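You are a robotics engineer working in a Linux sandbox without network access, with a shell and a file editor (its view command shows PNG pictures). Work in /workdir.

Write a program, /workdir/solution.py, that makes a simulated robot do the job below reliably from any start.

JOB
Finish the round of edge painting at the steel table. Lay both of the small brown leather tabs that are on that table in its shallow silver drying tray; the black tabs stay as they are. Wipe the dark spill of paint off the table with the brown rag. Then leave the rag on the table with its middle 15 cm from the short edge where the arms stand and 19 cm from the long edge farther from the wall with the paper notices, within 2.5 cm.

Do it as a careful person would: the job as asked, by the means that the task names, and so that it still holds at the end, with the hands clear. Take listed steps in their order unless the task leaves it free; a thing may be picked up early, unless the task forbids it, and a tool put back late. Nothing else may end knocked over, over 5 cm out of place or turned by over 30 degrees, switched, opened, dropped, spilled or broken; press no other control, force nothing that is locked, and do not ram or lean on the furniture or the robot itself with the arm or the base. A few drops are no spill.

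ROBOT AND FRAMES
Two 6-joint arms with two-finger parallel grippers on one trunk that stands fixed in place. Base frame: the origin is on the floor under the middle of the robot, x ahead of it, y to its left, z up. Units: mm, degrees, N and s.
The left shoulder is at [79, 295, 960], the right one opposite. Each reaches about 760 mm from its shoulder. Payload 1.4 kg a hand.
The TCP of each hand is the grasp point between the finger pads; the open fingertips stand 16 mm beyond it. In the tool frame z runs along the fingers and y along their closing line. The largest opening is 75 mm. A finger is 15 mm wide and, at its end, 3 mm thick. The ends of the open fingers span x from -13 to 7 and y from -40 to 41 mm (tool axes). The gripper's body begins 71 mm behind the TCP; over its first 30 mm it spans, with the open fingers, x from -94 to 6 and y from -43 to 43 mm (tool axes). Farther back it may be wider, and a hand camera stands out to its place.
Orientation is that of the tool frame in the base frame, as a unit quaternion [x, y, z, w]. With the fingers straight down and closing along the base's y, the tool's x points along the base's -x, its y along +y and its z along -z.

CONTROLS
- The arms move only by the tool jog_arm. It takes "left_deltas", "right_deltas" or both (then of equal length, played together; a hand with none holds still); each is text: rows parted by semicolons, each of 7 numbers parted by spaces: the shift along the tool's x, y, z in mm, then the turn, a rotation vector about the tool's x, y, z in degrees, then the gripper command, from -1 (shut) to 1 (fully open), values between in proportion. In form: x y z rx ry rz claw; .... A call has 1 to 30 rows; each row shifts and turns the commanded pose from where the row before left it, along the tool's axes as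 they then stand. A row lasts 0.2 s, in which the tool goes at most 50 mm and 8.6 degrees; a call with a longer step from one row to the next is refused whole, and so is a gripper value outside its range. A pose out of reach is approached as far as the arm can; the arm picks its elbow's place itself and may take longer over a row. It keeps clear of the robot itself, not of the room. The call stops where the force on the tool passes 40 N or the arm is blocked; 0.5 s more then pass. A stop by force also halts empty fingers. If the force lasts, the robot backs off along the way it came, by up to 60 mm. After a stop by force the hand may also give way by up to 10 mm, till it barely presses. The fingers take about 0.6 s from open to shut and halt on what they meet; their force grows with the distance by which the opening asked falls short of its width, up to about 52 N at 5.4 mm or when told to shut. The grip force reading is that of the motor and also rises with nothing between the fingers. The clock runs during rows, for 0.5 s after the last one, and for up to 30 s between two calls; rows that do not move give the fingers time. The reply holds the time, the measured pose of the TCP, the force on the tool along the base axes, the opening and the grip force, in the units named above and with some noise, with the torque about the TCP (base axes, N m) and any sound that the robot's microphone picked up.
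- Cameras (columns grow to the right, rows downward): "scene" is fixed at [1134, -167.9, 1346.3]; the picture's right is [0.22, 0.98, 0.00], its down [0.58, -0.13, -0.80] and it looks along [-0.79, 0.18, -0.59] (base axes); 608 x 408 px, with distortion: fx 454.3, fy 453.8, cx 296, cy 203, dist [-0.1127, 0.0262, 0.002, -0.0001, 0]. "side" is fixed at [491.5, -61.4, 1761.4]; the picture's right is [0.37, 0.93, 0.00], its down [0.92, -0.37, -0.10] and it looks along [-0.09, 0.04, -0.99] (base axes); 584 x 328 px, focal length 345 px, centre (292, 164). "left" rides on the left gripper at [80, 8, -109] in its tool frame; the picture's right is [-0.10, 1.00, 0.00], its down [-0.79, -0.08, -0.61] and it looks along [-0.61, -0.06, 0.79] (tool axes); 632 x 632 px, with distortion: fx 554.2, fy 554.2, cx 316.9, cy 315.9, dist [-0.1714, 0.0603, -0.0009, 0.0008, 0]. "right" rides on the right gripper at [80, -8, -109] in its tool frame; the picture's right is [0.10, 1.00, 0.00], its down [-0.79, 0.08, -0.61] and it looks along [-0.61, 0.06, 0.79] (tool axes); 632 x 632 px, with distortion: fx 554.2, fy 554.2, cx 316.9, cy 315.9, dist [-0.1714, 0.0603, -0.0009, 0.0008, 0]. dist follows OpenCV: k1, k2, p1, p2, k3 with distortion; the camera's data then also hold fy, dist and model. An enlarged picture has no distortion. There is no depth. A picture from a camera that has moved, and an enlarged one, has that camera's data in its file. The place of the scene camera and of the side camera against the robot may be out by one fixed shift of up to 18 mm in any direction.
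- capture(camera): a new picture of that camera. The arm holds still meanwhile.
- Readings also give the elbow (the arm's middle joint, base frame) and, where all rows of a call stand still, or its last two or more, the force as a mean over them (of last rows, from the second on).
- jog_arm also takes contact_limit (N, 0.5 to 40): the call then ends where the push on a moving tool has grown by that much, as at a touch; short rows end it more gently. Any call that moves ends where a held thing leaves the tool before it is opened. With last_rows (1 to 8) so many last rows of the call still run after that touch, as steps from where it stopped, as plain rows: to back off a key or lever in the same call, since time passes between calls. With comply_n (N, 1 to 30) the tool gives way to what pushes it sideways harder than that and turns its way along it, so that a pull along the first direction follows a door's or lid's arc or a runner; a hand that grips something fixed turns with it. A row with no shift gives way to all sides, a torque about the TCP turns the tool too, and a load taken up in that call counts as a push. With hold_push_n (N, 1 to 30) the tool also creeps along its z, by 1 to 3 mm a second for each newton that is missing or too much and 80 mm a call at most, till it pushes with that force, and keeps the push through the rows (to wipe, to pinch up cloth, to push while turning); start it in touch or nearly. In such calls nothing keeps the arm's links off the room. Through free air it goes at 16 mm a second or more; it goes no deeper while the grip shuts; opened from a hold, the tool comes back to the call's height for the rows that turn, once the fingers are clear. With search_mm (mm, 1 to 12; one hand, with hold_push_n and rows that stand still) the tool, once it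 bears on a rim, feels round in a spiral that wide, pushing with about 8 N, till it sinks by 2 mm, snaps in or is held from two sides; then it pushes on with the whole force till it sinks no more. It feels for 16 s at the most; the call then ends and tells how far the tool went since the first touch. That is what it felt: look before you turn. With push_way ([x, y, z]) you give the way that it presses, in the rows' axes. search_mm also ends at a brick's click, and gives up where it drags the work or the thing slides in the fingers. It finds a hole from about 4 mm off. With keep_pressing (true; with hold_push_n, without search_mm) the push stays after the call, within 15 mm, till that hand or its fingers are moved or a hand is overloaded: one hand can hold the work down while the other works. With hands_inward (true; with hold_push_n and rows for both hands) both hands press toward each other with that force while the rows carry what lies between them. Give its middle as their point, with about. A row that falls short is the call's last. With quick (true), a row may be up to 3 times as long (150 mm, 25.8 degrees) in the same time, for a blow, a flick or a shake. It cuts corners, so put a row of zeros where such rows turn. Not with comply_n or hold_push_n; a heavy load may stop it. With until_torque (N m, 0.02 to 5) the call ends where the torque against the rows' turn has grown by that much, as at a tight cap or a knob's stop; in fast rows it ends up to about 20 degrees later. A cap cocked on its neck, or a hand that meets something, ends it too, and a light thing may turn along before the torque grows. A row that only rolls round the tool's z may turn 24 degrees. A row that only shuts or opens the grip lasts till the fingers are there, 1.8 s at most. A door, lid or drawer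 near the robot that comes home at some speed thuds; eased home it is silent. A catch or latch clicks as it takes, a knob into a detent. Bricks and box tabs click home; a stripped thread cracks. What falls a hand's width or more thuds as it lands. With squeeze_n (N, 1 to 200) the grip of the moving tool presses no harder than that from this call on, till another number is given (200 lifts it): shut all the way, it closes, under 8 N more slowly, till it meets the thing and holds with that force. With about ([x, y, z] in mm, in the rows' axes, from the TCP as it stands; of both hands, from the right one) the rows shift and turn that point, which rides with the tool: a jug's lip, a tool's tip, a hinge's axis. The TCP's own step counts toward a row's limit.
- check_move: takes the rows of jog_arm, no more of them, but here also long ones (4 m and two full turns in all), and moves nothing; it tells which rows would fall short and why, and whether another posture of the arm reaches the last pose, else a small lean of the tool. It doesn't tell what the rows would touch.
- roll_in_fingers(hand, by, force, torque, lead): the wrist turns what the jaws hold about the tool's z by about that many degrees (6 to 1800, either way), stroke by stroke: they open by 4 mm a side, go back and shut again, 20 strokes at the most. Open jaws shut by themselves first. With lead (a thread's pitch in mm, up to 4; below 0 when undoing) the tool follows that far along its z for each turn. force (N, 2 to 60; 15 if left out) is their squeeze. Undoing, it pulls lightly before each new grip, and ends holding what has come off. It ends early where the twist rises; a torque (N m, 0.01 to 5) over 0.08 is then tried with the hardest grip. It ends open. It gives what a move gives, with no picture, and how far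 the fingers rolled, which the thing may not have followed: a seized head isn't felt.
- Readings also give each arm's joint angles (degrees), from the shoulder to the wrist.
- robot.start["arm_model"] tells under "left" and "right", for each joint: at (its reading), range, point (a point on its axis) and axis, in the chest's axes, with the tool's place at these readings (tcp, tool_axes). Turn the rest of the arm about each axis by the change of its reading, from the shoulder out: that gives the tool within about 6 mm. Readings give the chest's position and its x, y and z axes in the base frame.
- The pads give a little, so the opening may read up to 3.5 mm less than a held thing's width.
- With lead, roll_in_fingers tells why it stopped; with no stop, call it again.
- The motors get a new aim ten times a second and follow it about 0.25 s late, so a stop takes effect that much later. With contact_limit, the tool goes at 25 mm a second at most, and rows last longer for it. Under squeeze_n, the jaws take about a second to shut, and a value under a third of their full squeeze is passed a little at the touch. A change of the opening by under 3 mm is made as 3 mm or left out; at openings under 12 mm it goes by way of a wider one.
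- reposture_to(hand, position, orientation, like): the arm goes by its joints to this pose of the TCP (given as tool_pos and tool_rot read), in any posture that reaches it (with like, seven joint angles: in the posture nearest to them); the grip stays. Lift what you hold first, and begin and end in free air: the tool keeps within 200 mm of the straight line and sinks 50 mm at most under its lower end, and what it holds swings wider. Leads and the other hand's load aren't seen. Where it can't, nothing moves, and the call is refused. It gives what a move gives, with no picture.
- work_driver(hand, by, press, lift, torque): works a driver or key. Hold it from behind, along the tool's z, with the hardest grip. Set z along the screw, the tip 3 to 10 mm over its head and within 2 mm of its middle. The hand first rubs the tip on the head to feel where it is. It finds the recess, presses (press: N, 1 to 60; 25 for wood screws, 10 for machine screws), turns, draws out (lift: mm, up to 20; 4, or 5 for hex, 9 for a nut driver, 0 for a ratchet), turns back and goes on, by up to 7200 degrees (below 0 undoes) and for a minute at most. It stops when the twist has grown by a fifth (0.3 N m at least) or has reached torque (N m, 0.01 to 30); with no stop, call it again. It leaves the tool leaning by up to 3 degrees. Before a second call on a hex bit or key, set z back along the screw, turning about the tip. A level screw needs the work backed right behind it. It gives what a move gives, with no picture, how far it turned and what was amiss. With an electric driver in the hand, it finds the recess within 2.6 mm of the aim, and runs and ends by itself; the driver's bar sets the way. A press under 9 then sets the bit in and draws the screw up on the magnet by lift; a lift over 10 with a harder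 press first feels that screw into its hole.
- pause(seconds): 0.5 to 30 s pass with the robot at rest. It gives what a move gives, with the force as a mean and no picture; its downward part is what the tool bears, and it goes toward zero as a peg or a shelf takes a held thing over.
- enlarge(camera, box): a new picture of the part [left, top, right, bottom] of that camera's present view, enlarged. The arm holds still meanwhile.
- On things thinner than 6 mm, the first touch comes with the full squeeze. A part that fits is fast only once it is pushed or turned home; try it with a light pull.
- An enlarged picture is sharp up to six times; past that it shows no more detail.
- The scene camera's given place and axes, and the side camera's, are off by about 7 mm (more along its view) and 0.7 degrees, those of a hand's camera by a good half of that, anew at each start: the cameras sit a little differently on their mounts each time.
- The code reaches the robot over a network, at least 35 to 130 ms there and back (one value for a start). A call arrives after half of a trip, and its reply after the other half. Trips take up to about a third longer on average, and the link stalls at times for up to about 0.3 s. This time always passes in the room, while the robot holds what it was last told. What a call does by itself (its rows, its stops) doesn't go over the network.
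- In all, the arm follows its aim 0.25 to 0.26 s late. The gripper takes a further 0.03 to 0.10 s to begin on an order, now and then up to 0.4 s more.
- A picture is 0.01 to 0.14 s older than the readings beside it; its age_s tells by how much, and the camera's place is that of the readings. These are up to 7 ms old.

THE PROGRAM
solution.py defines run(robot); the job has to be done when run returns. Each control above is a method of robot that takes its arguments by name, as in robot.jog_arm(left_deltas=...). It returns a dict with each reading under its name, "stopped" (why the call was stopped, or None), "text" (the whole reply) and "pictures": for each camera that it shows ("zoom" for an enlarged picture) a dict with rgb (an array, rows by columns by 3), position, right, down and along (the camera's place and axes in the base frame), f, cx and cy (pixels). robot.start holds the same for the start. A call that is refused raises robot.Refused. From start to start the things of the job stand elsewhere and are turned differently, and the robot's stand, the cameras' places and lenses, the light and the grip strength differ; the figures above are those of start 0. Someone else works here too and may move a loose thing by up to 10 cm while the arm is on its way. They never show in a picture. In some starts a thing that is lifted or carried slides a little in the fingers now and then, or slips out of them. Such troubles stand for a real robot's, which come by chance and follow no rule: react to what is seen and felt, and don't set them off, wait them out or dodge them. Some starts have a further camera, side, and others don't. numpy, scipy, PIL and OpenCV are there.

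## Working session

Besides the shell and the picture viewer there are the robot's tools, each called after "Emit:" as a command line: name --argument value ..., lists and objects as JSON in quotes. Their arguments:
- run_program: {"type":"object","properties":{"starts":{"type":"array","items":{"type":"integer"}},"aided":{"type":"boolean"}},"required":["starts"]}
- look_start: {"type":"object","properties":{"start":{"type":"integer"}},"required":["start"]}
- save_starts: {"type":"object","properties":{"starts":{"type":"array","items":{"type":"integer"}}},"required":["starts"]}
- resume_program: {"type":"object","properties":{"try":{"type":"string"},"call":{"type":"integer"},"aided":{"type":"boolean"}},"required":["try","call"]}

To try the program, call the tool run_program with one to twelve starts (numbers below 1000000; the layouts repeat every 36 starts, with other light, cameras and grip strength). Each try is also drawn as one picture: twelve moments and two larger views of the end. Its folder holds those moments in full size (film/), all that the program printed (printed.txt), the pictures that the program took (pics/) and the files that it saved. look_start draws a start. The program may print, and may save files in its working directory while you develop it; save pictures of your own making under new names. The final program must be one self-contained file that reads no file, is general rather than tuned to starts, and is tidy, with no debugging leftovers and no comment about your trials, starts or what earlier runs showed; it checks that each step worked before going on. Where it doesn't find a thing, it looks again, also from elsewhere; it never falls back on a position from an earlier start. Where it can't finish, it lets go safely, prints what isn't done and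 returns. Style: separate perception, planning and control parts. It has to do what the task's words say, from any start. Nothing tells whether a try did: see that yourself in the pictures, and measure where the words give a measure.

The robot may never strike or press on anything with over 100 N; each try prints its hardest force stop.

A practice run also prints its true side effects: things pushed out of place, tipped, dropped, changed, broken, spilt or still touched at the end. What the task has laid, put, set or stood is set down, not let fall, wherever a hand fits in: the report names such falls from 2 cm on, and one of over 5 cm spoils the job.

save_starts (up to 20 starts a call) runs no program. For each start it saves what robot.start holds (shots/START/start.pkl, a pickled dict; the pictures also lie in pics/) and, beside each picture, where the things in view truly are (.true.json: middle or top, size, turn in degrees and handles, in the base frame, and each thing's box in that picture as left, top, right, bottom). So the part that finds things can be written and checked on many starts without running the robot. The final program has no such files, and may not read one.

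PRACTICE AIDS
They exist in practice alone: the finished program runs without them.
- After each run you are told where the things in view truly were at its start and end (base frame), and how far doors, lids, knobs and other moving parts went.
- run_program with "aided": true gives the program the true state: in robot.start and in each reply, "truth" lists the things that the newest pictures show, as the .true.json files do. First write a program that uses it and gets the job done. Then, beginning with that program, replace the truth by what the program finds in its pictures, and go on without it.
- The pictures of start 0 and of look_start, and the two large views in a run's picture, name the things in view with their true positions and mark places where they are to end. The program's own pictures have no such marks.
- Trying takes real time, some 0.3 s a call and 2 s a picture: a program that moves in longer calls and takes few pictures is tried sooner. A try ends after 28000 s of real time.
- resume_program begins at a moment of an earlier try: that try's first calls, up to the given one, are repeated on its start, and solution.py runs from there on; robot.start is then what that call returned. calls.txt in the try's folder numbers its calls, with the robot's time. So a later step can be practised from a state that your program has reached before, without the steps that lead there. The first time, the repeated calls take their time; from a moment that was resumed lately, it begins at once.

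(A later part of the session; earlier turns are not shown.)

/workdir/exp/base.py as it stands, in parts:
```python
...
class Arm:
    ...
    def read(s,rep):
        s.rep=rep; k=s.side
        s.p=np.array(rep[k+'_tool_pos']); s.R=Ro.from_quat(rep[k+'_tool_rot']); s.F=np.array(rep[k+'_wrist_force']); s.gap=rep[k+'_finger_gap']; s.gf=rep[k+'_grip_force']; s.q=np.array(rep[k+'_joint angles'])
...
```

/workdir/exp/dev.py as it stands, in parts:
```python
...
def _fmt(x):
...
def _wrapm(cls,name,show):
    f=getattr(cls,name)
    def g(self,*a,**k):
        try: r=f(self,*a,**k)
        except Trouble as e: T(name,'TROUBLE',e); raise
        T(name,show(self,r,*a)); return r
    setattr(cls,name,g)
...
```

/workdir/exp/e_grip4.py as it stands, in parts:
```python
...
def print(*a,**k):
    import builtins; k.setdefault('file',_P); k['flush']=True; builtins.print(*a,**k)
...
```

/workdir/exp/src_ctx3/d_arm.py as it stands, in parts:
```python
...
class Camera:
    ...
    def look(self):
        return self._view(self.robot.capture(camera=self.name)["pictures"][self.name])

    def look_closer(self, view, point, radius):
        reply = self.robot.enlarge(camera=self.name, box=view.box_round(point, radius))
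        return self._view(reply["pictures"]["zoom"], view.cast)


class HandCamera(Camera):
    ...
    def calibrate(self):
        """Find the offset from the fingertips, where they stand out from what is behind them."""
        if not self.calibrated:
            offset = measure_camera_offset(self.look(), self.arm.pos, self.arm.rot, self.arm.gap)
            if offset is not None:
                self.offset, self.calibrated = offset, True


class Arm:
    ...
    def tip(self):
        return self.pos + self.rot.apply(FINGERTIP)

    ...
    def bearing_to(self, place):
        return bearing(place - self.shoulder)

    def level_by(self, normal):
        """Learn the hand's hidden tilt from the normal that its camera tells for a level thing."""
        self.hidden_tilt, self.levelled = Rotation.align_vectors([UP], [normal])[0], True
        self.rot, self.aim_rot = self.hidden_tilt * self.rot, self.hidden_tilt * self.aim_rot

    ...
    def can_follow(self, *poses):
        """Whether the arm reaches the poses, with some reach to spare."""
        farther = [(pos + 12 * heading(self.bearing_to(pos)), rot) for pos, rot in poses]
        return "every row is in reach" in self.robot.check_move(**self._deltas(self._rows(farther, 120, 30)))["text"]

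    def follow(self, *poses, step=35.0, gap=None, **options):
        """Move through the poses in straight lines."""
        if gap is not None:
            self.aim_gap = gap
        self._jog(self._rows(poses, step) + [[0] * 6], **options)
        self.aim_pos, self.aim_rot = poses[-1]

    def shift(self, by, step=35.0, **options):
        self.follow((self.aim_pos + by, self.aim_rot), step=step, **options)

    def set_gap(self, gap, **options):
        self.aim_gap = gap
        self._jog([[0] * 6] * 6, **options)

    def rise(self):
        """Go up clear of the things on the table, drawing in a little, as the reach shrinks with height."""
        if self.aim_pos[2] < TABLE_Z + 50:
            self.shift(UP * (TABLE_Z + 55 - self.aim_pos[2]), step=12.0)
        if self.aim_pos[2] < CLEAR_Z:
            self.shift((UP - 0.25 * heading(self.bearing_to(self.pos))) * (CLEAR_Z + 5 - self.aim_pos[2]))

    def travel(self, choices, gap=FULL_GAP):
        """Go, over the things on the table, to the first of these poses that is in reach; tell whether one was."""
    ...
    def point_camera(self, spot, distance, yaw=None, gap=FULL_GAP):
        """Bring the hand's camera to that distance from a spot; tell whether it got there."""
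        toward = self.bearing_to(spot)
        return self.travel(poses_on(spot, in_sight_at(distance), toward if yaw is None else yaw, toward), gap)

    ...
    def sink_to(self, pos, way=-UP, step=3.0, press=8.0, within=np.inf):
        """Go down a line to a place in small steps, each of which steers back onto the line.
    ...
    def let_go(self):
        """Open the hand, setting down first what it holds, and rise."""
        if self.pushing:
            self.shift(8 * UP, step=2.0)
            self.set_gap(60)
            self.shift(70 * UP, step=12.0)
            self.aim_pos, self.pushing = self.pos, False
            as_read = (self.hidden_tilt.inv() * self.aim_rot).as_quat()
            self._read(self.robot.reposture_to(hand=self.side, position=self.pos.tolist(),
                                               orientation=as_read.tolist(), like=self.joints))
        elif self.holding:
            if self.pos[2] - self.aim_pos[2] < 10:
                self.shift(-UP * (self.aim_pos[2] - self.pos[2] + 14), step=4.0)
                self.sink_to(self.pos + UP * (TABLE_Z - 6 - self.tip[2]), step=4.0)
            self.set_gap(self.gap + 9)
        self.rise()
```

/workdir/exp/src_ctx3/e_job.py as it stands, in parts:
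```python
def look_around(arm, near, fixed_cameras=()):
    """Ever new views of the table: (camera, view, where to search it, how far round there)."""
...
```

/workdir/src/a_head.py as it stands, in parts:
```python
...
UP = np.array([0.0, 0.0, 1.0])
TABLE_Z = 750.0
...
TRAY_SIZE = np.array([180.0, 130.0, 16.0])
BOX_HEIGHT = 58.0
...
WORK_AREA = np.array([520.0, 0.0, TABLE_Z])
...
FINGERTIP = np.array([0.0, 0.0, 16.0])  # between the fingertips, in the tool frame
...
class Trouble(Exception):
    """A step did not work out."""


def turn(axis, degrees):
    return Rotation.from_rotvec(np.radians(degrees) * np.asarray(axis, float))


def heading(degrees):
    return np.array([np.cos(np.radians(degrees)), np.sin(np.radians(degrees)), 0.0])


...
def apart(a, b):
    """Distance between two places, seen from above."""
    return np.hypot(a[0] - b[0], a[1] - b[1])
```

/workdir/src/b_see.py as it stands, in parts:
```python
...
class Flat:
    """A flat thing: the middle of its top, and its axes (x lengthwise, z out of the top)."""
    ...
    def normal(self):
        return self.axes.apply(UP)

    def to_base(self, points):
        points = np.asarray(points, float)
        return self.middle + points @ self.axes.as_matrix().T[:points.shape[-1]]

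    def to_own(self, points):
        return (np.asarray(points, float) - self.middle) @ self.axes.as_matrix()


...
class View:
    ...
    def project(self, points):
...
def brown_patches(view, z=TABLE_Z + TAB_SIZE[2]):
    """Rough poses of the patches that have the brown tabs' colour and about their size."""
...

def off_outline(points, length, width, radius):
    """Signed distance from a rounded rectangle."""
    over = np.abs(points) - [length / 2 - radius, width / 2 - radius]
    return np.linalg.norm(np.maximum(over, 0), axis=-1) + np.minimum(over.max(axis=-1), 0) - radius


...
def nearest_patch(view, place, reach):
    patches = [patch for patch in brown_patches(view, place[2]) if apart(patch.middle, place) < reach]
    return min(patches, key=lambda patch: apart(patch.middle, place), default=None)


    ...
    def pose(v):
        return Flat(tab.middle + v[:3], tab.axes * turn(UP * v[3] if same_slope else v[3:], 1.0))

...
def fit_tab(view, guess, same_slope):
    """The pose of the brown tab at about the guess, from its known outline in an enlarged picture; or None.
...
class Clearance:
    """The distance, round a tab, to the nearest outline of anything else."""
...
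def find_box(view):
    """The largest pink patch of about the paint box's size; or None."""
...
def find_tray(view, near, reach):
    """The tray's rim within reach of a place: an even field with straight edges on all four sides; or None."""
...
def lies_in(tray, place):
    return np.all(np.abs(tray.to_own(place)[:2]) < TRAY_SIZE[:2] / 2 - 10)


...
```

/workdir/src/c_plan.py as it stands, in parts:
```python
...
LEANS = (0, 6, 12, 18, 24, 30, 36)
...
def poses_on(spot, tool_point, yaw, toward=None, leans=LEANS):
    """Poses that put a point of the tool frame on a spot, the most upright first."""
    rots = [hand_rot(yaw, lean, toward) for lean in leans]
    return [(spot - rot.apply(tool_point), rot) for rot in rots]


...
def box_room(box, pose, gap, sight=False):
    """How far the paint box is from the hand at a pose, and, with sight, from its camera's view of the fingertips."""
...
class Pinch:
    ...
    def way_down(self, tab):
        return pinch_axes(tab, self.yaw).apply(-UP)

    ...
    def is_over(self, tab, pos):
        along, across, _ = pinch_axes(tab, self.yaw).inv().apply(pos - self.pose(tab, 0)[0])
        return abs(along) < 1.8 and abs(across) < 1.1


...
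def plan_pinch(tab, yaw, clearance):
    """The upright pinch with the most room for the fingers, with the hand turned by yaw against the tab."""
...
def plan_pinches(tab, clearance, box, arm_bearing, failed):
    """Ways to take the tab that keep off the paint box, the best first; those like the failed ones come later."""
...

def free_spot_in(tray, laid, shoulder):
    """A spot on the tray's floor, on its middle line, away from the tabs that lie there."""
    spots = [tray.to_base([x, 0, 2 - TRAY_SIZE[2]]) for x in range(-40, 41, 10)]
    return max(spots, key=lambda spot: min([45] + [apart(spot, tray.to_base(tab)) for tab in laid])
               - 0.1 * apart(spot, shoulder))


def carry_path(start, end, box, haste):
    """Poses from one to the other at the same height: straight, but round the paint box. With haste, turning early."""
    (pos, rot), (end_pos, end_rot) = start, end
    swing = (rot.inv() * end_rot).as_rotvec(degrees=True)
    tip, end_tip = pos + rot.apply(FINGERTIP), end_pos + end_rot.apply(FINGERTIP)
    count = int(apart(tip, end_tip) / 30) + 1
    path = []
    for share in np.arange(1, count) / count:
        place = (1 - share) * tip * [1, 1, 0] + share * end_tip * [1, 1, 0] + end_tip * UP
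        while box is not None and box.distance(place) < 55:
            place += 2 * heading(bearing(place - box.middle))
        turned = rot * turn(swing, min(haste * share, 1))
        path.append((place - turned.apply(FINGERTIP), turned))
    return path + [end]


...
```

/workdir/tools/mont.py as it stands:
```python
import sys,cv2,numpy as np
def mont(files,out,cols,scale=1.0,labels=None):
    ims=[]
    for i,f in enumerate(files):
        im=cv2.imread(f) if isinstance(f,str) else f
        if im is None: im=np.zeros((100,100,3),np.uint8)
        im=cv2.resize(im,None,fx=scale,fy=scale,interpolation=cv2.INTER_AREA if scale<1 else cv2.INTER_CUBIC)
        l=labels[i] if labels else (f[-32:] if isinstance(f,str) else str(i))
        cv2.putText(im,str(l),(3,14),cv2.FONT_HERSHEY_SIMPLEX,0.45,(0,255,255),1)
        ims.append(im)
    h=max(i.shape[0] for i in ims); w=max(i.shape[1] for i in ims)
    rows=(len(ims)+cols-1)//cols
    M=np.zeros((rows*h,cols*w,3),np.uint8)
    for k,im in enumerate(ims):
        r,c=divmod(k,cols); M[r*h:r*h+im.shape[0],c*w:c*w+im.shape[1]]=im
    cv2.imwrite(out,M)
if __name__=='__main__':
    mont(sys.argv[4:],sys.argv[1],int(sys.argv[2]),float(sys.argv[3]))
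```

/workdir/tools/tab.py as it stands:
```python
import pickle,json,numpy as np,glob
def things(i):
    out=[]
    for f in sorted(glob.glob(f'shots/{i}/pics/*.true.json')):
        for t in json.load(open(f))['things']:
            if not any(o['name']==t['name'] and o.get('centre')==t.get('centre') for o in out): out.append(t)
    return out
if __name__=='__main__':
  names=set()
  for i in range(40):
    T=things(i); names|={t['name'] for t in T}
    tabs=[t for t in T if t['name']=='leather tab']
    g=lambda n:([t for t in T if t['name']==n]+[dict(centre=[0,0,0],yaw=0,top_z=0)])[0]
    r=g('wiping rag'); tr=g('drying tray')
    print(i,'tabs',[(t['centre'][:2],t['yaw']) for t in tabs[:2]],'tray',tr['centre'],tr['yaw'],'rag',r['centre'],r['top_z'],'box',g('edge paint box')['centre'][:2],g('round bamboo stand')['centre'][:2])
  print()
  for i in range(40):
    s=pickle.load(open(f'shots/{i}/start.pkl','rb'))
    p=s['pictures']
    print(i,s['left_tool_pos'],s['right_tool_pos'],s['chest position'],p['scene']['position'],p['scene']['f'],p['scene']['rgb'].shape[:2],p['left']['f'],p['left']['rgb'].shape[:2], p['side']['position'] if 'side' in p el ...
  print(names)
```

```bash
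cd /workdir; cat src/e_job.py; cat exp/dev.py
```

```text
def look_around(arm, near, fixed_cameras=()):
    """Ever new views of the table: (camera, view, where to search it, how far round there)."""
    for camera in fixed_cameras:
        yield camera, camera.look(), WORK_AREA, WORK_RADIUS
    for spot in search_spots(near, arm.shoulder):
        if arm.point_camera(spot, 330):
            yield arm.camera, arm.camera.look(), spot, 170.0


class TabWork:
    """Lays the brown tabs in the tray."""
    COUNT = 2
    CARRY_HEIGHT = 40.0     # of the fingertips over the table

    def __init__(self, arm, fixed_cameras):
        self.arm, self.fixed_cameras = arm, fixed_cameras
        self.tray = None
        self.box_middle = None
        self.likely_place = WORK_AREA - [140, 0, 0]

    def run(self):
        for _ in range(12):
            try:
                laid = self.tabs_in_tray()
                if len(laid) >= self.COUNT:
                    return
                self.pick_up(*self.find_loose_tab())
                self.lay_in_tray(laid)
            except Trouble as trouble:
                print(f"Tabs: {trouble}.")
                self.arm.let_go()
        raise Trouble("not both brown tabs are in the tray")

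    def tabs_in_tray(self):
        """Find the tray anew, and the brown tabs in it, in its own axes."""
        near = WORK_AREA if self.tray is None else self.tray.middle
        for camera, view, spot, reach in look_around(self.arm, near, self.fixed_cameras):
            tray = find_tray(view, spot, reach)
            if tray is None:
                continue
            self.tray = tray
            patches = brown_patches(camera.look_closer(view, tray.middle, 115))
            laid = [tray.to_own(patch.middle) for patch in patches if lies_in(tray, patch.middle)]
            box_top = find_box_top(view)
            if len(box_top):
                self.box_middle = np.median(box_top, axis=0)
            if not self.arm.camera.calibrated:
                self.calibrate_over_tray(camera)
            return laid
        raise Trouble("the tray was not found")

    def calibrate_over_tray(self, finder):
        """Over the tray's plain floor, set the hand's camera by the fingertips, and the tray's finder by that one."""
        arm = self.arm
        toward = arm.bearing_to(self.tray.middle)
        for back, gap in ((45, 45), (60, 35), (30, 55)):
            spot = self.tray.middle - back * heading(toward) + 50 * UP
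            if arm.travel(poses_on(spot, FINGERTIP, toward, leans=LEANS[3:]), gap):
                arm.camera.calibrate()
                tray = find_tray(arm.camera.look(), self.tray.middle, 45)
                if tray is not None:
                    if finder is not arm.camera:
                        finder.offset += tray.middle - self.tray.middle
                    self.tray = tray
            if arm.camera.calibrated:
                break

    def see_tab(self, guess, reach, same_slope=False):
        """The hand's view, and the tab within reach of the guess, or None."""
        camera = self.arm.camera
        view = camera.look()
        patch = nearest_patch(view, guess.middle, reach)
        if patch is None:
            return view, None
        return view, fit_tab(camera.look_closer(view, patch.middle, 24), Flat(patch.middle, guess.axes), same_slope)

    def see_again(self, tab, same_slope):
        view, seen = self.see_tab(tab, 15, same_slope)
        if seen is None:
            raise Trouble("the tab is not to be seen where it was")
        return view, seen

    def find_loose_tab(self):
        """A brown tab outside the tray, with a near view of it."""
        for _, view, spot, _ in look_around(self.arm, self.likely_place):
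            patches = [patch for patch in brown_patches(view) if not lies_in(self.tray, patch.middle)]
            for patch in sorted(patches, key=lambda patch: apart(patch.middle, spot)):
                for swing in (0, 45):
                    if self.arm.point_camera(patch.middle, 225, self.arm.bearing_to(patch.middle) + swing):
                        near_view, tab = self.see_tab(patch, 45)
                        if tab is not None and not self.arm.levelled and tab.normal[2] > np.cos(np.radians(9)):
                            self.arm.level_by(tab.normal)
                            near_view, tab = self.see_tab(tab, 25)
                        if tab is not None and not lies_in(self.tray, tab.middle):
                            self.likely_place = tab.middle
                            return near_view, tab
        raise Trouble("no further brown tab was found")

    def pick_up(self, view, tab):
        arm = self.arm
        box_top = find_box_top(view)
        pinches = plan_pinches(tab, Clearance(view, tab), box_top, arm.bearing_to(tab.middle))
        pinch = next((p for p in pinches if arm.can_follow(*(p.pose(tab, h) for h in (85, 45, 0)))), None)
        if pinch is None:
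            raise Trouble("a brown tab is out of reach")
        arm.follow(pinch.pose(tab, 85), pinch.pose(tab, 45), gap=pinch.width + 15)
        view, tab = self.see_again(tab, same_slope=False)
        pinch = replace(plan_pinch(tab, pinch.yaw, Clearance(view, tab), box_top), lean=pinch.lean)
        down = pinch.way_down(tab)
        arm.follow(pinch.pose(tab, 28), step=6.0, gap=pinch.gap)
        for height in (12, 9, 7, 5):
            if arm.sink_to(pinch.pose(tab, height)[0], down, step=4.0, press=12.0, within=0.7):
                raise Trouble("something is in the way over the tab")
            _, tab = self.see_again(tab, same_slope=True)
            if pinch.is_over(tab, arm.pos):
                break
        else:
            raise Trouble("the fingers did not get over the tab")
        touching = arm.sink_to(pinch.pose(tab, -5.5)[0], down)
        arm.shift(4 * down * touching, step=1.0, gap=0, squeeze_n=12)
        arm.set_gap(0)
        if abs(arm.gap - pinch.width + 1.2) > 2.5:
            raise Trouble("the fingers missed the tab")
        arm.shift(-down * (TABLE_Z + self.CARRY_HEIGHT + 6 - arm.tip[2] + arm.pos[2] - arm.aim_pos[2]), step=8.0)
        if not arm.holding or nearest_patch(arm.camera.look(), arm.tip, 20) is None:
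            raise Trouble("the tab did not come up with the hand")

    def lay_in_tray(self, laid):
        arm = self.arm
        try:
            for _ in range(3):
                tray = self.tray
                self.carry_over(free_spot_in(tray, laid, arm.shoulder))
                found = (find_tray(camera.look(), tray.middle, 130) for camera in self.fixed_cameras)
                self.tray = next(filter(None, found), tray)
                if apart(self.tray.middle, tray.middle) < 15:
                    break
            if not arm.holding:
                raise Trouble("the tab slipped out of the fingers")
        except Trouble:
            self.likely_place = arm.tip
            raise
        arm.let_go()

    def carry_over(self, spot):
        """Carry the tab, low, to over a spot."""
        arm = self.arm
        hover = np.array([spot[0], spot[1], TABLE_Z + self.CARRY_HEIGHT])
        for end in poses_on(hover, FINGERTIP, arm.bearing_to(spot)):
            path = carry_path((arm.aim_pos, arm.aim_rot), end, self.box_middle)
            if arm.can_follow(*path):
                return arm.follow(*path)
        raise Trouble("the tray is out of reach")


class RagWork:
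    """Wipes up the spill, and leaves the rag at its place."""
    PUSH = 8.0      # N
    TRAIL = 6.0     # how far the dragged rag stays behind the aim

    def __init__(self, arm, fixed_cameras):
        self.arm, self.fixed_cameras = arm, fixed_cameras
        self.rag_middle = WORK_AREA

    def find_rag(self):
        for _, view, spot, reach in look_around(self.arm, self.rag_middle, self.fixed_cameras):
            rag = find_rag(view, spot, reach)
            if rag is not None:
                self.rag_middle = rag.middle
                return
        raise Trouble("the rag was not found")

    def find_spill(self):
        """The spill, made out from two places; or None."""
        arm = self.arm
        beside_rag = self.rag_middle + 100 * heading(bearing(arm.shoulder * [0, 1, 0]))
        for _, view, spot, reach in look_around(arm, beside_rag):
            arm.camera.calibrate()
            hint = find_spill(view, spot, reach)
            if hint is not None and hint.evidence > 0.6 and arm.point_camera(hint.middle, 280, yaw=0):
                spill = find_spill(arm.camera.look(), hint.middle, 40)
                if spill is not None and spill.evidence > 0.88:
                    return spill
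        return None

    def take_rag(self):
        """Pinch the rag at its middle, and bear on it."""
        arm = self.arm
        for _ in range(3):
            expected = self.rag_middle
            if not arm.point_camera(expected - [15, 0, 0], 350, yaw=0):
                raise Trouble("the rag is out of reach")
            rag = find_rag(arm.camera.look(), expected, 150)
            if rag is None:
                self.find_rag()
                continue
            self.rag_middle = rag.middle
            if apart(rag.middle, expected) < 25:
                break
        else:
            raise Trouble("the rag is not to be seen where it was")
        if not arm.travel(poses_on(rag.middle + 45 * UP, FINGERTIP, 0, arm.bearing_to(rag.middle), LEANS[:4]), 60):
            raise Trouble("the rag is out of reach")
        rag = find_rag(arm.camera.look(), self.rag_middle, 100)
        if rag is None or rag.depth_at(arm.tip) < 15:
            raise Trouble("the rag is no longer under the hand")
        arm.shift(-20 * UP, step=6.0)
        arm.touch_down()
        arm.push_down(self.PUSH)
        arm.set_gap(0, hold_push_n=self.PUSH, squeeze_n=200)
        arm.set_gap(0, hold_push_n=self.PUSH)
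        if not arm.holding:
            raise Trouble("the fingers got no hold of the rag")

    def drag_to(self, place):
        """Slide the rag over the table, bearing on it, till its middle is at that place."""
        arm = self.arm
        by = (place - self.rag_middle) * [1, 1, 0]
        if not arm.can_follow((arm.aim_pos + by, arm.aim_rot)):
            raise Trouble("the rag's way leads out of reach")
        self.rag_middle = self.rag_middle + by
        arm.shift(by, step=15.0, hold_push_n=self.PUSH)
        if not arm.holding:
            raise Trouble("the rag slipped out of the fingers")

    def is_clean(self, spill):
        """Look from both sides, since the lamps' glare on the steel may hide a stain."""
        stains = [stain_left(self.arm.camera.look(), spill) for side in (65, -65)
                  if self.arm.point_camera(spill.middle + [0, side, 0], 300, yaw=0)]
        return max((stain for stain in stains if stain is not None), default=1.0) < 0.016

    def wipe(self):
        self.find_rag()
        spill = self.find_spill()
        if spill is None:
            raise Trouble("the spill was not found, so it is not wiped up")
        for _ in range(5):
            try:
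                self.take_rag()
                for place in wipe_strokes(spill):
                    self.drag_to(place)
                self.arm.let_go()
                if self.is_clean(spill):
                    return
            except Trouble as trouble:
                print(f"Wiping: {trouble}.")
                self.arm.let_go()
        raise Trouble("the spill may not be wiped up fully")

    def measure_rag(self):
        """The shift that the rag still needs. The arm ends parked."""
        arm = self.arm
        measures = []
        for distance in (400, 460):
            if arm.point_camera(self.rag_middle + [-70, 35, 0], distance, yaw=0):
                measures = [rag_to_edges(arm.camera.look(), self.rag_middle)]
                if shift_to_place(measures) is not None:
                    break
        arm.park()
        measures += [rag_to_edges(camera.look(), self.rag_middle) for camera in self.fixed_cameras]
        shift = shift_to_place(measures)
        if shift is None:
            self.find_rag()
            raise Trouble("the rag's distances from the table's edges could not be measured")
        return shift

    def leave_rag(self):
        for _ in range(7):
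            try:
                shift = self.measure_rag()
                if np.linalg.norm(shift) < 11:
                    return
                self.take_rag()
                self.drag_to(self.rag_middle + shift + self.TRAIL * heading(bearing(shift)))
            except Trouble as trouble:
                print(f"Placing the rag: {trouble}.")
            self.arm.let_go()
        raise Trouble("the rag may not lie at its place")


def run(robot):
    left, right = Arm(robot, "left"), Arm(robot, "right")
    fixed_cameras = [Camera(robot, name) for name in ("scene", "side") if name in robot.start["pictures"]]
    tabs, rag = TabWork(right, fixed_cameras), RagWork(left, fixed_cameras)
    not_done = []
    for step in (left.park, tabs.run, right.park, rag.wipe, rag.leave_rag, left.park):
        try:
            step()
        except (Trouble, robot.Refused) as trouble:
            not_done.append(str(trouble))
    print("Not done: " + "; ".join(not_done) + "." if not_done else "Done.")


# ---- development wrapper (not part of the final program)
import pickle as _pk, time as _time
np.set_printoptions(precision=1,suppress=True,linewidth=200)
_LOG=open('trace.txt','w'); _ST={'t':0,'n':0,'truth':[]}
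def T(*a):
    print(f"[{_ST['n']:3d} {_ST['t']:6.1f}]",*a,file=_LOG,flush=True)
def tr(name): return [t for t in _ST['truth'] if t['name']==name]
class Spy:
    def __init__(s,r): s._r=r; s.start=r.start; s.Refused=r.Refused
    def __getattr__(s,k):
        f=getattr(s._r,k)
        def g(**kw):
            rep=f(**kw); _ST['n']+=1
            if 't' in rep: _ST['t']=rep['t']
            if rep.get('truth'): _ST['truth']=rep['truth']
            if k=='check_move' and 'every row is in reach' not in rep['text']: pass
            if rep.get('stopped'): T('   STOP',rep['stopped'][:70],rep['right_tool_pos'],[l for l in rep['text'].split(chr(10)) if 'sound' in l or 'hear' in l])
            elif k=='jog_arm' and ('thud' in rep['text'] or 'sound' in rep['text'] or 'short' in rep['text']): T('   NOTE',rep['text'][:600])
            return rep
        return g
def _fmt(x):
    if isinstance(x,Flat): n=x.normal; return f"Flat({x.middle} yaw {bearing(x.axes.apply([1,0,0])):.0f} tilt {np.degrees(n[:2])})"
    if isinstance(x,Rag): return f"Rag({x.middle} {x.area:.0f} {x.whole})"
    if isinstance(x,Spill): return f"Spill({x.middle} ev {x.evidence:.2f})"
    if isinstance(x,Pinch): return f"Pinch(yaw {x.yaw} spot {x.spot} gap {x.gap} m {x.margin:.1f} lean {x.lean})"
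    if isinstance(x,(list,tuple)): return '['+', '.join(_fmt(v) for v in x[:3])+']'
    if isinstance(x,float): return f"{x:.3f}"
    if isinstance(x,View): return 'view'
    return str(x)
def _wrap(name):
    f=globals()[name]
    def g(*a,**k):
        r=f(*a,**k); T(name,'->',_fmt(r)); return r
    globals()[name]=g
for _n in 'find_tray fit_tab find_rag find_spill stain_left rag_to_edges measure_camera_offset shift_to_place'.split(): _wrap(_n)
def _wrapm(cls,name,show):
    f=getattr(cls,name)
    def g(self,*a,**k):
        try: r=f(self,*a,**k)
        except Trouble as e: T(name,'TROUBLE',e); raise
        T(name,show(self,r,*a)); return r
    setattr(cls,name,g)
_st=lambda a:f"tip {a.tip} lag {a.pos-a.aim_pos} gap {a.gap} lean {np.degrees(np.arccos(-a.rot.apply(UP)[2])):.0f}"
for _n in 'sink_to set_gap let_go travel'.split(): _wrapm(Arm,_n,lambda s,r,*a:f"{r} {s.side} {_st(s)}")
_wrapm(Pinch,'is_over',lambda s,r,tab,pos:f"{r} {pinch_axes(tab,s.yaw).inv().apply(pos-s.pose(tab,0)[0])} {_fmt(s)}")
_wrapm(TabWork,'tabs_in_tray',lambda s,r:f"{r} box {s.box_middle}")
for _n in('pick_up','carry_over'): _wrapm(TabWork,_n,lambda s,r,*a:_st(s.arm))
for _n in('take_rag','drag_to'): _wrapm(RagWork,_n,lambda s,r,*a:_st(s.arm)+f" rag {s.rag_middle}")
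_run=run
def run(robot):
    _run(Spy(robot)); print('t',_ST['t'],'calls',_ST['n'])
```

```bash
cd /workdir; cat exp/e_grip4.py; cat tools/lib.py; ls runs | tail -30
```

```text
_P=open('res.txt','w')
def print(*a,**k):
    import builtins; k.setdefault('file',_P); k['flush']=True; builtins.print(*a,**k)
SQ=((0,0),(0,-18),(0,18),(0,27),(0,36),(90,0),(90,18),(90,30))
def run(robot):
    r=Spy(robot)
    arm=Arm(r,'left'); right=Arm(r,'right'); right.park()
    w=TabWork(arm,[Camera(r,'scene')])
    T0=robot.start['truth']
    tray=[t for t in T0 if t['name']=='drying tray'][0]; off=np.array(tray['centre'])*[1,1,0]-[600,-245,0]
    w.tray=level_at(tray['centre'])
    home=off+[410,320,750]
    arm.travel([(home+[0,0,80],hand_rot(0,10))],45); arm.camera.calibrate()
    w.likely_place=off+[422,-15,750]
    view,tab=w.find_loose_tab()
    def truth(cam='left'):
        rep=r.capture(camera=cam)
        ts=[t for t in rep.get('truth',[]) if t['name']=='leather tab' and np.linalg.norm(np.array(t['centre'])-tab1)>4]
        t=ts[0]
        return np.array([*t['centre'],t['yaw'],t['tilt']])
    tab1=np.array(T0[0]['centre'])
    rng=np.random.default_rng(int(abs(robot.start['right_tool_pos'][0])*10))
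    order=[(0,6)]+[SQ[k] for _ in range(3) for k in rng.permutation(len(SQ))]
    for n,(kind,lean) in enumerate(order):
      sq=1.5
      try:
        yaw=min((kind,kind+180),key=lambda y:abs((bearing(tab.axes.apply(heading(y)))-arm.bearing_to(tab.middle)+180)%360-180))
        W=31.0 if kind else 16.0; p=Pinch(yaw,np.zeros(2),W+7,W,0,lean)
        if not arm.can_follow(p.pose(tab,60),p.pose(tab,0)): print('unreach',kind,lean); continue
        arm.follow(p.pose(tab,60),p.pose(tab,30),gap=p.gap,step=20)
        _,tab=w.see_again(tab,False)
        for h in (12,9,7,5):
            arm.sink_to(p.pose(tab,h)[0],-UP,step=4.0,press=12.0,within=0.7)
            _,tab=w.see_again(tab,True)
            if p.is_over(tab,arm.pos): break
        arm.sink_to(p.pose(tab,-5.5)[0],-UP)
        arm.shift(10*UP,step=0.8,gap=0,squeeze_n=4)
        arm.set_gap(0,squeeze_n=sq)
        b=truth()
        print(f"kind {kind:2d} lean {lean:3d} err {pinch_axes(tab,p.yaw).inv().apply(arm.pos-p.pose(tab,0)[0])} gap {arm.gap} z {b[2]} tilt {b[4]:.0f}",end=' ')
        if not arm.holding: raise Trouble('miss')
        arm.shift(UP*(TABLE_Z+40-arm.tip[2]+arm.pos[2]-arm.aim_pos[2]),step=8)
        rot=hand_rot(rng.uniform(-30,30)+(-70 if kind else 0)*0,max(lean,0)*rng.integers(2))
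        if n==0: arm.follow((off+[400,0,830],arm.aim_rot),(off+[400,220,830],rot),(home+[0,0,56],rot))
        else: arm.follow((home+[110,0,56],hand_rot(0,18)),(home+[0,0,56],rot))
        c=truth(); print('held',arm.gap,'tilt',c[4],end=' ')
        arm.shift(-UP*(arm.aim_pos[2]-arm.pos[2]+14),step=4.0)
        
        arm.sink_to(arm.pos+UP*(TABLE_Z-6-arm.tip[2]),step=4.0)
        if arm.gap<5: arm.follow((arm.aim_pos+10*UP,arm.aim_rot*turn([1,0,0],15)))
        print('down',arm.gap); arm.set_gap(max(26,arm.gap+9))
        tab=level_at([*arm.tip[:2],754],bearing(arm.rot.apply([-1,0,0]))-yaw)
        arm.shift(UP*45,step=12)
        _,tab=w.see_again(tab,False)
      except Trouble as e:
        at=arm.tip; arm.set_gap(0); g=arm.gap
        try:
            arm.let_go(); c=truth('scene'); print('TROUBLE',str(e)[26:60],g,at-home,'flew',c[:3]-at,f"dist {apart(c,at):.0f}",c[4])
            w.likely_place=c[:3]; view,tab=w.find_loose_tab()
            if apart(tab.middle,c)>45: print('gone',tab.middle-home); break
        except Trouble as e: print(e); break
    arm.rise()
import sys,glob,json,pickle,os; sys.path.insert(0,'/workdir/tools')
from mont import mont
exec(''.join(open(f).read() for f in sorted(glob.glob('/workdir/src/*.py'))))
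np.set_printoptions(precision=2,suppress=True,linewidth=200)
def pic(f):
    j=json.load(open(f[:-4]+'.json')); j['rgb']=cv2.imread(f)[...,::-1].copy(); return j
def bgr(v): return np.uint8(np.clip(v.rgb[...,::-1],0,255)).copy()
def start(i): return pickle.load(open(f'/workdir/shots/{i}/start.pkl','rb'))
from tab import things

_s0=start(0)
def _mount(side):
    p=_s0['pictures'][side]; R=Rotation.from_quat(_s0[side+'_tool_rot']); C=Rotation.from_matrix(np.array([p['right'],p['down'],p['along']]).T)
    return R.inv().apply(np.array(p['position'])-_s0[side+'_tool_pos']),R.inv()*C
def hand_pose(p,side):
    t,M=_mount(side); R=Rotation.from_matrix(np.array([p['right'],p['down'],p['along']]).T)*M.inv()
    return np.array(p['position'])-R.apply(t),R
def hview(f,gap=75,off=(0,0,0)):
    side='left' if 'left' in os.path.basename(f) else 'right'; p=pic(f); pos,R=hand_pose(p,side)
    return View(p,R.apply(off),None,[pos+R.apply(b) for b in hand_bodies(gap)])
def num(f): return int(os.path.basename(f).split('_')[0])
def pics(run,kind): return sorted(glob.glob(f'runs/{run}/pics/*_{kind}.png'),key=num)
def tabletop(i):
    t=[t for t in things(i) if t['name']=='drying tray'][0]; return np.array(t['centre'])-[600,-245,758]
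013_start22
013_start5
014_start13
014_start22
014_start5
015_start0
015_start5
016_start5
017_start1
017_start10
017_start12
017_start18
017_start2
017_start7
018_start7
019_start7
020_start7
021_start0
021_start1
022_start1
022_start5
022_start7
023_start1
023_start5
023_start7
024_start0
024_start2
025_start1
026_start0
026_start18
```

```bash
cd /workdir; grep -h "STOP" runs/*/trace.txt | sed 's/.*STOP//' | cut -c1-60 | sort | uniq -c | sort -rn | head; cat exp/e_grip3.py | sed -n 1,60p
```

```text
      3  stopped in row 4 (right hand): the held thing left the tool
      2  stopped in row 5 (right hand): the held thing left the tool
      2  stopped in row 3 (right hand): the held thing left the tool
      2  stopped in row 3 (left hand): the held thing left the tool;
      2  stopped in row 1 (left hand): the force on the tool passed 
      1  t: 261.7
      1  t: 215.3
      1  t: 119.3
      1  stopped in row 9 (left hand): the held thing left the tool;
      1  stopped in row 8 (right hand): the held thing left the tool
_P=open('res.txt','w')
def print(*a,**k):
    import builtins; k.setdefault('file',_P); k['flush']=True; builtins.print(*a,**k)
SQ=(1,2,12,200)
def run(robot):
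    r=Spy(robot)
    arm=Arm(r,'left'); right=Arm(r,'right'); right.park()
    w=TabWork(arm,[Camera(r,'scene')])
    T0=robot.start['truth']
    tray=[t for t in T0 if t['name']=='drying tray'][0]; off=np.array(tray['centre'])*[1,1,0]-[600,-245,0]
    w.tray=level_at(tray['centre'])
    home=off+[420,330,750]
    arm.travel([(home+[0,0,80],hand_rot(0,10))],45); arm.camera.calibrate()
    w.likely_place=off+[422,-15,750]
    view,tab=w.find_loose_tab()
    def truth(cam='left'):
        rep=r.capture(camera=cam)
        ts=[t for t in rep.get('truth',[]) if t['name']=='leather tab' and np.linalg.norm(np.array(t['centre'])-tab1)>4]
        t=ts[0]
        return np.array([*t['centre'],t['yaw'],t['tilt']])
    tab1=np.array(T0[0]['centre'])
    rng=np.random.default_rng(int(abs(robot.start['right_tool_pos'][0])*10))
    order=[2]+[SQ[k] for _ in range(7) for k in rng.permutation(len(SQ))]
    for n,sq in enumerate(order):
      try:
        yaw=min((0,180),key=lambda y:abs((bearing(tab.axes.apply(heading(y)))-arm.bearing_to(tab.middle)+180)%360-180))
        p=next(p for p in (Pinch(yaw,np.zeros(2),25.0,16.0,0,l) for l in (0,6,12,18,24)) if arm.can_follow(p.pose(tab,60),p.pose(tab,0)) or p.lean==24)
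        arm.follow(p.pose(tab,60),p.pose(tab,30),gap=p.gap,step=20)
        _,tab=w.see_again(tab,False)
        for h in (12,9,7,5):
            arm.sink_to(p.pose(tab,h)[0],-UP,step=4.0,press=12.0,within=0.7)
            _,tab=w.see_again(tab,True)
            if p.is_over(tab,arm.pos): break
        arm.sink_to(p.pose(tab,-5.5)[0],-UP)
        arm.shift(10*UP,step=0.8,gap=0,squeeze_n=3)
        arm.set_gap(0,squeeze_n=sq)
        b=truth()
        print(f"sq {sq:3d} gap {arm.gap} z {b[2]} tilt {b[4]:.0f}",end=' ')
        if not arm.holding: raise Trouble('miss')
        arm.shift(UP*(TABLE_Z+40-arm.tip[2]+arm.pos[2]-arm.aim_pos[2]),step=8)
        rot=hand_rot(rng.uniform(-30,30))
        if n==0: arm.follow((off+[400,0,830],arm.aim_rot),(off+[400,220,830],rot),(home+[0,0,56],rot))
        else: arm.follow((home+[110,0,56],hand_rot(0,18)),(home+[0,0,56],rot))
        c=truth(); print('held',arm.gap,'tilt',c[4],end=' ')
        arm.shift(-UP*(arm.aim_pos[2]-arm.pos[2]+14),step=4.0)
        arm.set_gap(0,squeeze_n=2)
        arm.sink_to(arm.pos+UP*(TABLE_Z-6-arm.tip[2]),step=4.0)
        if arm.gap<5: arm.follow((arm.aim_pos+10*UP,arm.aim_rot*turn([1,0,0],15)))
        arm.set_gap(26); print()
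        tab=level_at([*arm.tip[:2],754],bearing(arm.rot.apply([-1,0,0])))
        arm.shift(UP*45,step=12)
        _,tab=w.see_again(tab,False)
      except Trouble as e:
        at=arm.tip; arm.set_gap(0); g=arm.gap
        try:
            arm.let_go(); c=truth('scene'); print('TROUBLE',str(e)[26:60],g,at-home,'flew',c[:3]-at,f"dist {apart(c,at):.0f}",c[4])
            w.likely_place=c[:3]; view,tab=w.find_loose_tab()
            if apart(tab.middle,c)>45: print('gone',tab.middle-home); break
        except Trouble as e: print(e); break
    arm.rise()
```

View /workdir/start0/pics/000_scene.png

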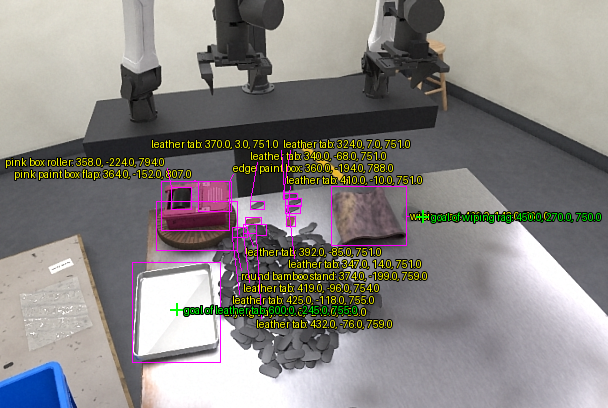

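```bash
cd /workdir; python3 - <<'EOF'
import re
s=open('src/e_job.py').read()
a=s.index('class TabWork:'); b=s.index('class RagWork:')
new='''class TabWork:
    """Lays the brown tabs in the tray."""
    COUNT = 2
    CARRY_HEIGHT = 40.0     # of the fingertips over the table
    GRAB, HOLD = 12.0, 1.5  # N; a light hold, since a tab that leaves a hard pinch shoots off

    def __init__(self, arm, fixed_cameras):
        self.arm, self.fixed_cameras = arm, fixed_cameras
        self.tray = self.box = None
        self.likely_place = WORK_AREA - [140, 0, 0]
        self.pinches_tried = []     # (the tab's place, the hand's orientation)

    def run(self):
        vain_searches = 0
        for _ in range(14):
            try:
                laid = self.tabs_in_tray()
                if len(laid) >= self.COUNT:
                    return
                view, tab = self.find_loose_tab()
                self.measure_box()
                self.pick_up(view, tab)
                self.lay_in_tray(laid)
            except Trouble as trouble:
                print(f"Tabs: {trouble}.")
                self.arm.let_go()
                vain_searches += isinstance(trouble, NotFound)
                if vain_searches == 3:
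                    break
        raise Trouble("not both brown tabs are in the tray")

    def tabs_in_tray(self):
        """Find the tray anew, and the brown tabs in it, in its own axes."""
        near = WORK_AREA if self.tray is None else self.tray.middle
        for camera, view, spot, reach in look_around(self.arm, near, self.fixed_cameras):
            self.box = find_box(view) or self.box
            tray = find_tray(view, spot, reach)
            if tray is None:
                continue
            self.tray = tray
            patches = brown_patches(camera.look_closer(view, tray.middle, 115))
            laid = [tray.to_own(patch.middle) for patch in patches if lies_in(tray, patch.middle)]
            if not self.arm.camera.calibrated:
                self.calibrate_over_tray(camera)
            return laid
        raise NotFound("the tray was not found")

    def calibrate_over_tray(self, finder):
        """Over the tray's plain floor, set the hand's camera by the fingertips, and the tray's finder by that one."""
        arm = self.arm
        toward = arm.bearing_to(self.tray.middle)
        for back, gap in ((45, 45), (60, 35), (30, 55)):
            spot = self.tray.middle - back * heading(toward) + 50 * UP
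            if arm.travel(poses_on(spot, FINGERTIP, toward, leans=LEANS[3:]), gap):
                arm.camera.calibrate()
                tray = find_tray(arm.camera.look(), self.tray.middle, 45)
                if tray is not None:
                    if finder is not arm.camera:
                        finder.offset += tray.middle - self.tray.middle
                    self.tray = tray
            if arm.camera.calibrated:
                break

    def measure_box(self):
        """Look at the paint box from above, as the hand has to work close by it."""
        if self.box is not None and self.arm.point_camera(self.box.middle + BOX_HEIGHT * UP, 300):
            self.box = find_box(self.arm.camera.look()) or self.box

    def see_tab(self, guess, reach, same_slope=False):
        """The hand's view, and the tab within reach of the guess, or None."""
        camera = self.arm.camera
        view = camera.look()
        patch = nearest_patch(view, guess.middle, reach)
        if patch is None:
            return view, None
        return view, fit_tab(camera.look_closer(view, patch.middle, 24), Flat(patch.middle, guess.axes), same_slope)

    def see_again(self, tab, same_slope):
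        view, seen = self.see_tab(tab, 15, same_slope)
        if seen is None:
            raise Trouble("the tab is not to be seen where it was")
        return view, seen

    def find_loose_tab(self):
        """A brown tab outside the tray, with a near view of it."""
        for _, view, spot, _ in look_around(self.arm, self.likely_place):
            patches = [patch for patch in brown_patches(view) if not lies_in(self.tray, patch.middle)]
            for patch in sorted(patches, key=lambda patch: apart(patch.middle, spot)):
                for swing in (0, 45, -45):
                    if self.arm.point_camera(patch.middle, 225, self.arm.bearing_to(patch.middle) + swing):
                        near_view, tab = self.see_tab(patch, 45)
                        if tab is not None and not self.arm.levelled and tab.normal[2] > np.cos(np.radians(9)):
                            self.arm.level_by(tab.normal)
                            near_view, tab = self.see_tab(tab, 25)
                        if tab is not None and not lies_in(self.tray, tab.middle):
                            self.likely_place = tab.middle
                            return near_view, tab
        raise NotFound("no further brown tab was found")

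    def choose_pinch(self, view, tab):
        arm = self.arm
        failed = [rot for place, rot in self.pinches_tried if apart(place, tab.middle) < 10]
        for pinch in plan_pinches(tab, Clearance(view, tab), self.box, arm.bearing_to(tab.middle), failed):
            if arm.can_follow(*(pinch.pose(tab, height) for height in (85, 45, 0))):
                self.pinches_tried.append((tab.middle, pinch.pose(tab, 0)[1]))
                return pinch
        raise Trouble("a brown tab lies where the hand does not get at it")

    def pick_up(self, view, tab):
        """Steer the open fingers down beside the tab by sight, pinch it and lift it a little."""
        arm = self.arm
        pinch = self.choose_pinch(view, tab)
        arm.follow(pinch.pose(tab, 85), pinch.pose(tab, 45), gap=pinch.width + 15)
        view, tab = self.see_again(tab, same_slope=False)
        pinch = replace(plan_pinch(tab, pinch.yaw, Clearance(view, tab)), lean=pinch.lean)
        down = pinch.way_down(tab)
        arm.follow(pinch.pose(tab, 28), step=6.0, gap=pinch.gap)
        for height in (12, 9, 7, 5):
            if arm.sink_to(pinch.pose(tab, height)[0], down, step=4.0, press=12.0, within=0.7):
                raise Trouble("something is in the way over the tab")
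            _, tab = self.see_again(tab, same_slope=True)
            if pinch.is_over(tab, arm.pos):
                break
        else:
            raise Trouble("the fingers did not get over the tab")
        touching = arm.sink_to(pinch.pose(tab, -5.5)[0], down)
        arm.shift(4 * down * touching, step=1.0, gap=0, squeeze_n=self.GRAB)
        arm.set_gap(0)
        arm.set_gap(0, squeeze_n=self.HOLD)
        if not arm.holding or arm.gap > pinch.width + 1.5:
            raise Trouble("the fingers missed the tab")
        arm.shift(-down * (TABLE_Z + self.CARRY_HEIGHT + 6 - arm.tip[2] + arm.pos[2] - arm.aim_pos[2]), step=8.0)
        if not arm.holding or not is_brown_at(arm.camera.look(), arm.tip):
            raise Trouble("the tab did not come up with the hand")

    def lay_in_tray(self, laid):
        """Carry the tab over the tray, see that the tray is still there, and set the tab down."""
        arm = self.arm
        for _ in range(5):
            tray = self.tray
            arrived = self.carry_over(free_spots_in(tray, laid, arm.shoulder))
            self.likely_place = arm.tip
            if not arm.holding:
                raise Trouble("the tab slipped out of the fingers")
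            found = (find_tray(camera.look(), tray.middle, 130) for camera in self.fixed_cameras)
            self.tray = next(filter(None, found), tray)
            if arrived and apart(self.tray.middle, tray.middle) < 15:
                break
        arm.let_go()

    def carry_over(self, spots):
        """Carry the tab, low, to over the first of the spots that is in reach; tell whether it got there."""
        arm = self.arm
        for spot in spots:
            for pos, rot in poses_on(spot, FINGERTIP, arm.bearing_to(spot)):
                if box_room(self.box, (pos, rot), arm.gap + 20) < 8:
                    continue
                end = pos + UP * (TABLE_Z + self.CARRY_HEIGHT - spot[2]), rot
                for haste in (2, 8, 1):
                    path = carry_path((arm.aim_pos, arm.aim_rot), end, self.box, haste)
                    if arm.can_follow(*path):
                        return arm.carry(*path)
        raise Trouble("the tray is out of reach")


'''
open('src/e_job.py','w').write(s[:a]+new+s[b:])

s=open('src/a_head.py').read()
s=s.replace('''    """A step did not work out."""
''','''    """A step did not work out."""


class NotFound(Trouble):
    """A search of the whole work area was in vain."""
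''')
open('src/a_head.py','w').write(s)

s=open('src/b_see.py').read()
s=s.replace('''def off_outline(points''','''def is_brown_at(view, place):
    """Whether a tab's colour shows close round a place, if only that of its edge."""
    left, top = np.maximum(np.int32(view.project(place)) - 70, 0)
    near = np.s_[top:top + 140, left:left + 140]
    return np.sum((view.red[near] > 0.22) & (view.yellow[near] > 0.07)) > 60


def off_outline(points''',1)
open('src/b_see.py','w').write(s)

s=open('src/c_plan.py').read()
a=s.index('def free_spot_in'); b=s.index('def carry_path')
s=s[:a]+'''def free_spots_in(tray, laid, shoulder):
    """Spots on the tray's floor, away from the tabs that lie there: one on its middle line, then a nearer one."""
    def best(offsets):
        spots = [tray.to_base([x, y, 2 - TRAY_SIZE[2]]) for x, y in offsets]
        return max(spots, key=lambda spot: min([45] + [apart(spot, tray.to_base(tab)) for tab in laid])
                   - 0.2 * apart(spot, shoulder))

    return [best((x, 0) for x in range(-40, 41, 10)), best((x, y) for x in range(-55, 56, 10) for y in (-30, 30))]


'''+s[b:]
open('src/c_plan.py','w').write(s)

s=open('src/d_arm.py').read()
s=s.replace('''    def shift(self, by''','''    def carry(self, *poses):
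        """Move a held thing through the poses; tell whether that went without a stop."""
        try:
            self.follow(*poses)
        except Trouble:
            self.set_gap(0)
            return False
        return True

    def shift(self, by''')
a=s.index('        elif self.holding:')
s=s[:a]+'''        elif self.aim_gap == 0:
            self.set_down()
        self.rise()

    def set_down(self):
        """Lower what the fingers hold till it touches, and open them. A thing held on edge is leant, to fall flat."""
        for _ in range(3):
            self.set_gap(0)
            if not self.holding:
                return
            try:
                if self.pos[2] - self.aim_pos[2] < 10:
                    self.shift(-UP * (self.aim_pos[2] - self.pos[2] + 14), step=4.0)
                    self.sink_to(self.pos + UP * (TABLE_Z - 6 - self.tip[2]), step=4.0)
                if self.gap < 5:
                    self.follow((self.aim_pos + 10 * UP, self.aim_rot * turn([1, 0, 0], 15)))
                break
            except Trouble:
                continue
        self.set_gap(max(self.gap, 15) + 10)
'''
open('src/d_arm.py','w').write(s)
s=open('exp/dev.py').read()
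s=s.replace('x.margin','x.merit').replace("box {s.box_middle}","box {None if s.box is None else (s.box.middle,int(s.box.area))}")
s=s.replace("for _n in('pick_up'","_wrapm(TabWork,'measure_box',lambda s,r:f\"{None if s.box is None else (s.box.middle,int(s.box.area))}\")\n_wrapm(TabWork,'choose_pinch',lambda s,r,*a:_fmt(r))\nfor _n in('pick_up'")
s=s.replace("shift_to_place'.split()","shift_to_place is_brown_at'.split()")
open('exp/dev.py','w').write(s)
EOF
./build.sh exp/dev.py; python3 -c "
exec(open('tools/lib.py').read())
for i in (0,7,10,12):
    print(i,[(t['name'],t.get('centre'),t.get('size'),t.get('yaw')) for t in things(i) if 'tray' in t['name']])
"
```

```text
1242 solution.py
0 [('drying tray', [600.0, -245.0, 758.0], [180.0, 130.0, 16.0], 0.0)]
7 [('drying tray', [600.0, -195.0, 758.0], [180.0, 130.0, 16.0], 0.0)]
10 [('drying tray', [650.0, -195.0, 758.0], [180.0, 130.0, 16.0], 0.0)]
12 [('drying tray', [650.0, -295.0, 758.0], [180.0, 130.0, 16.0], 0.0)]
```

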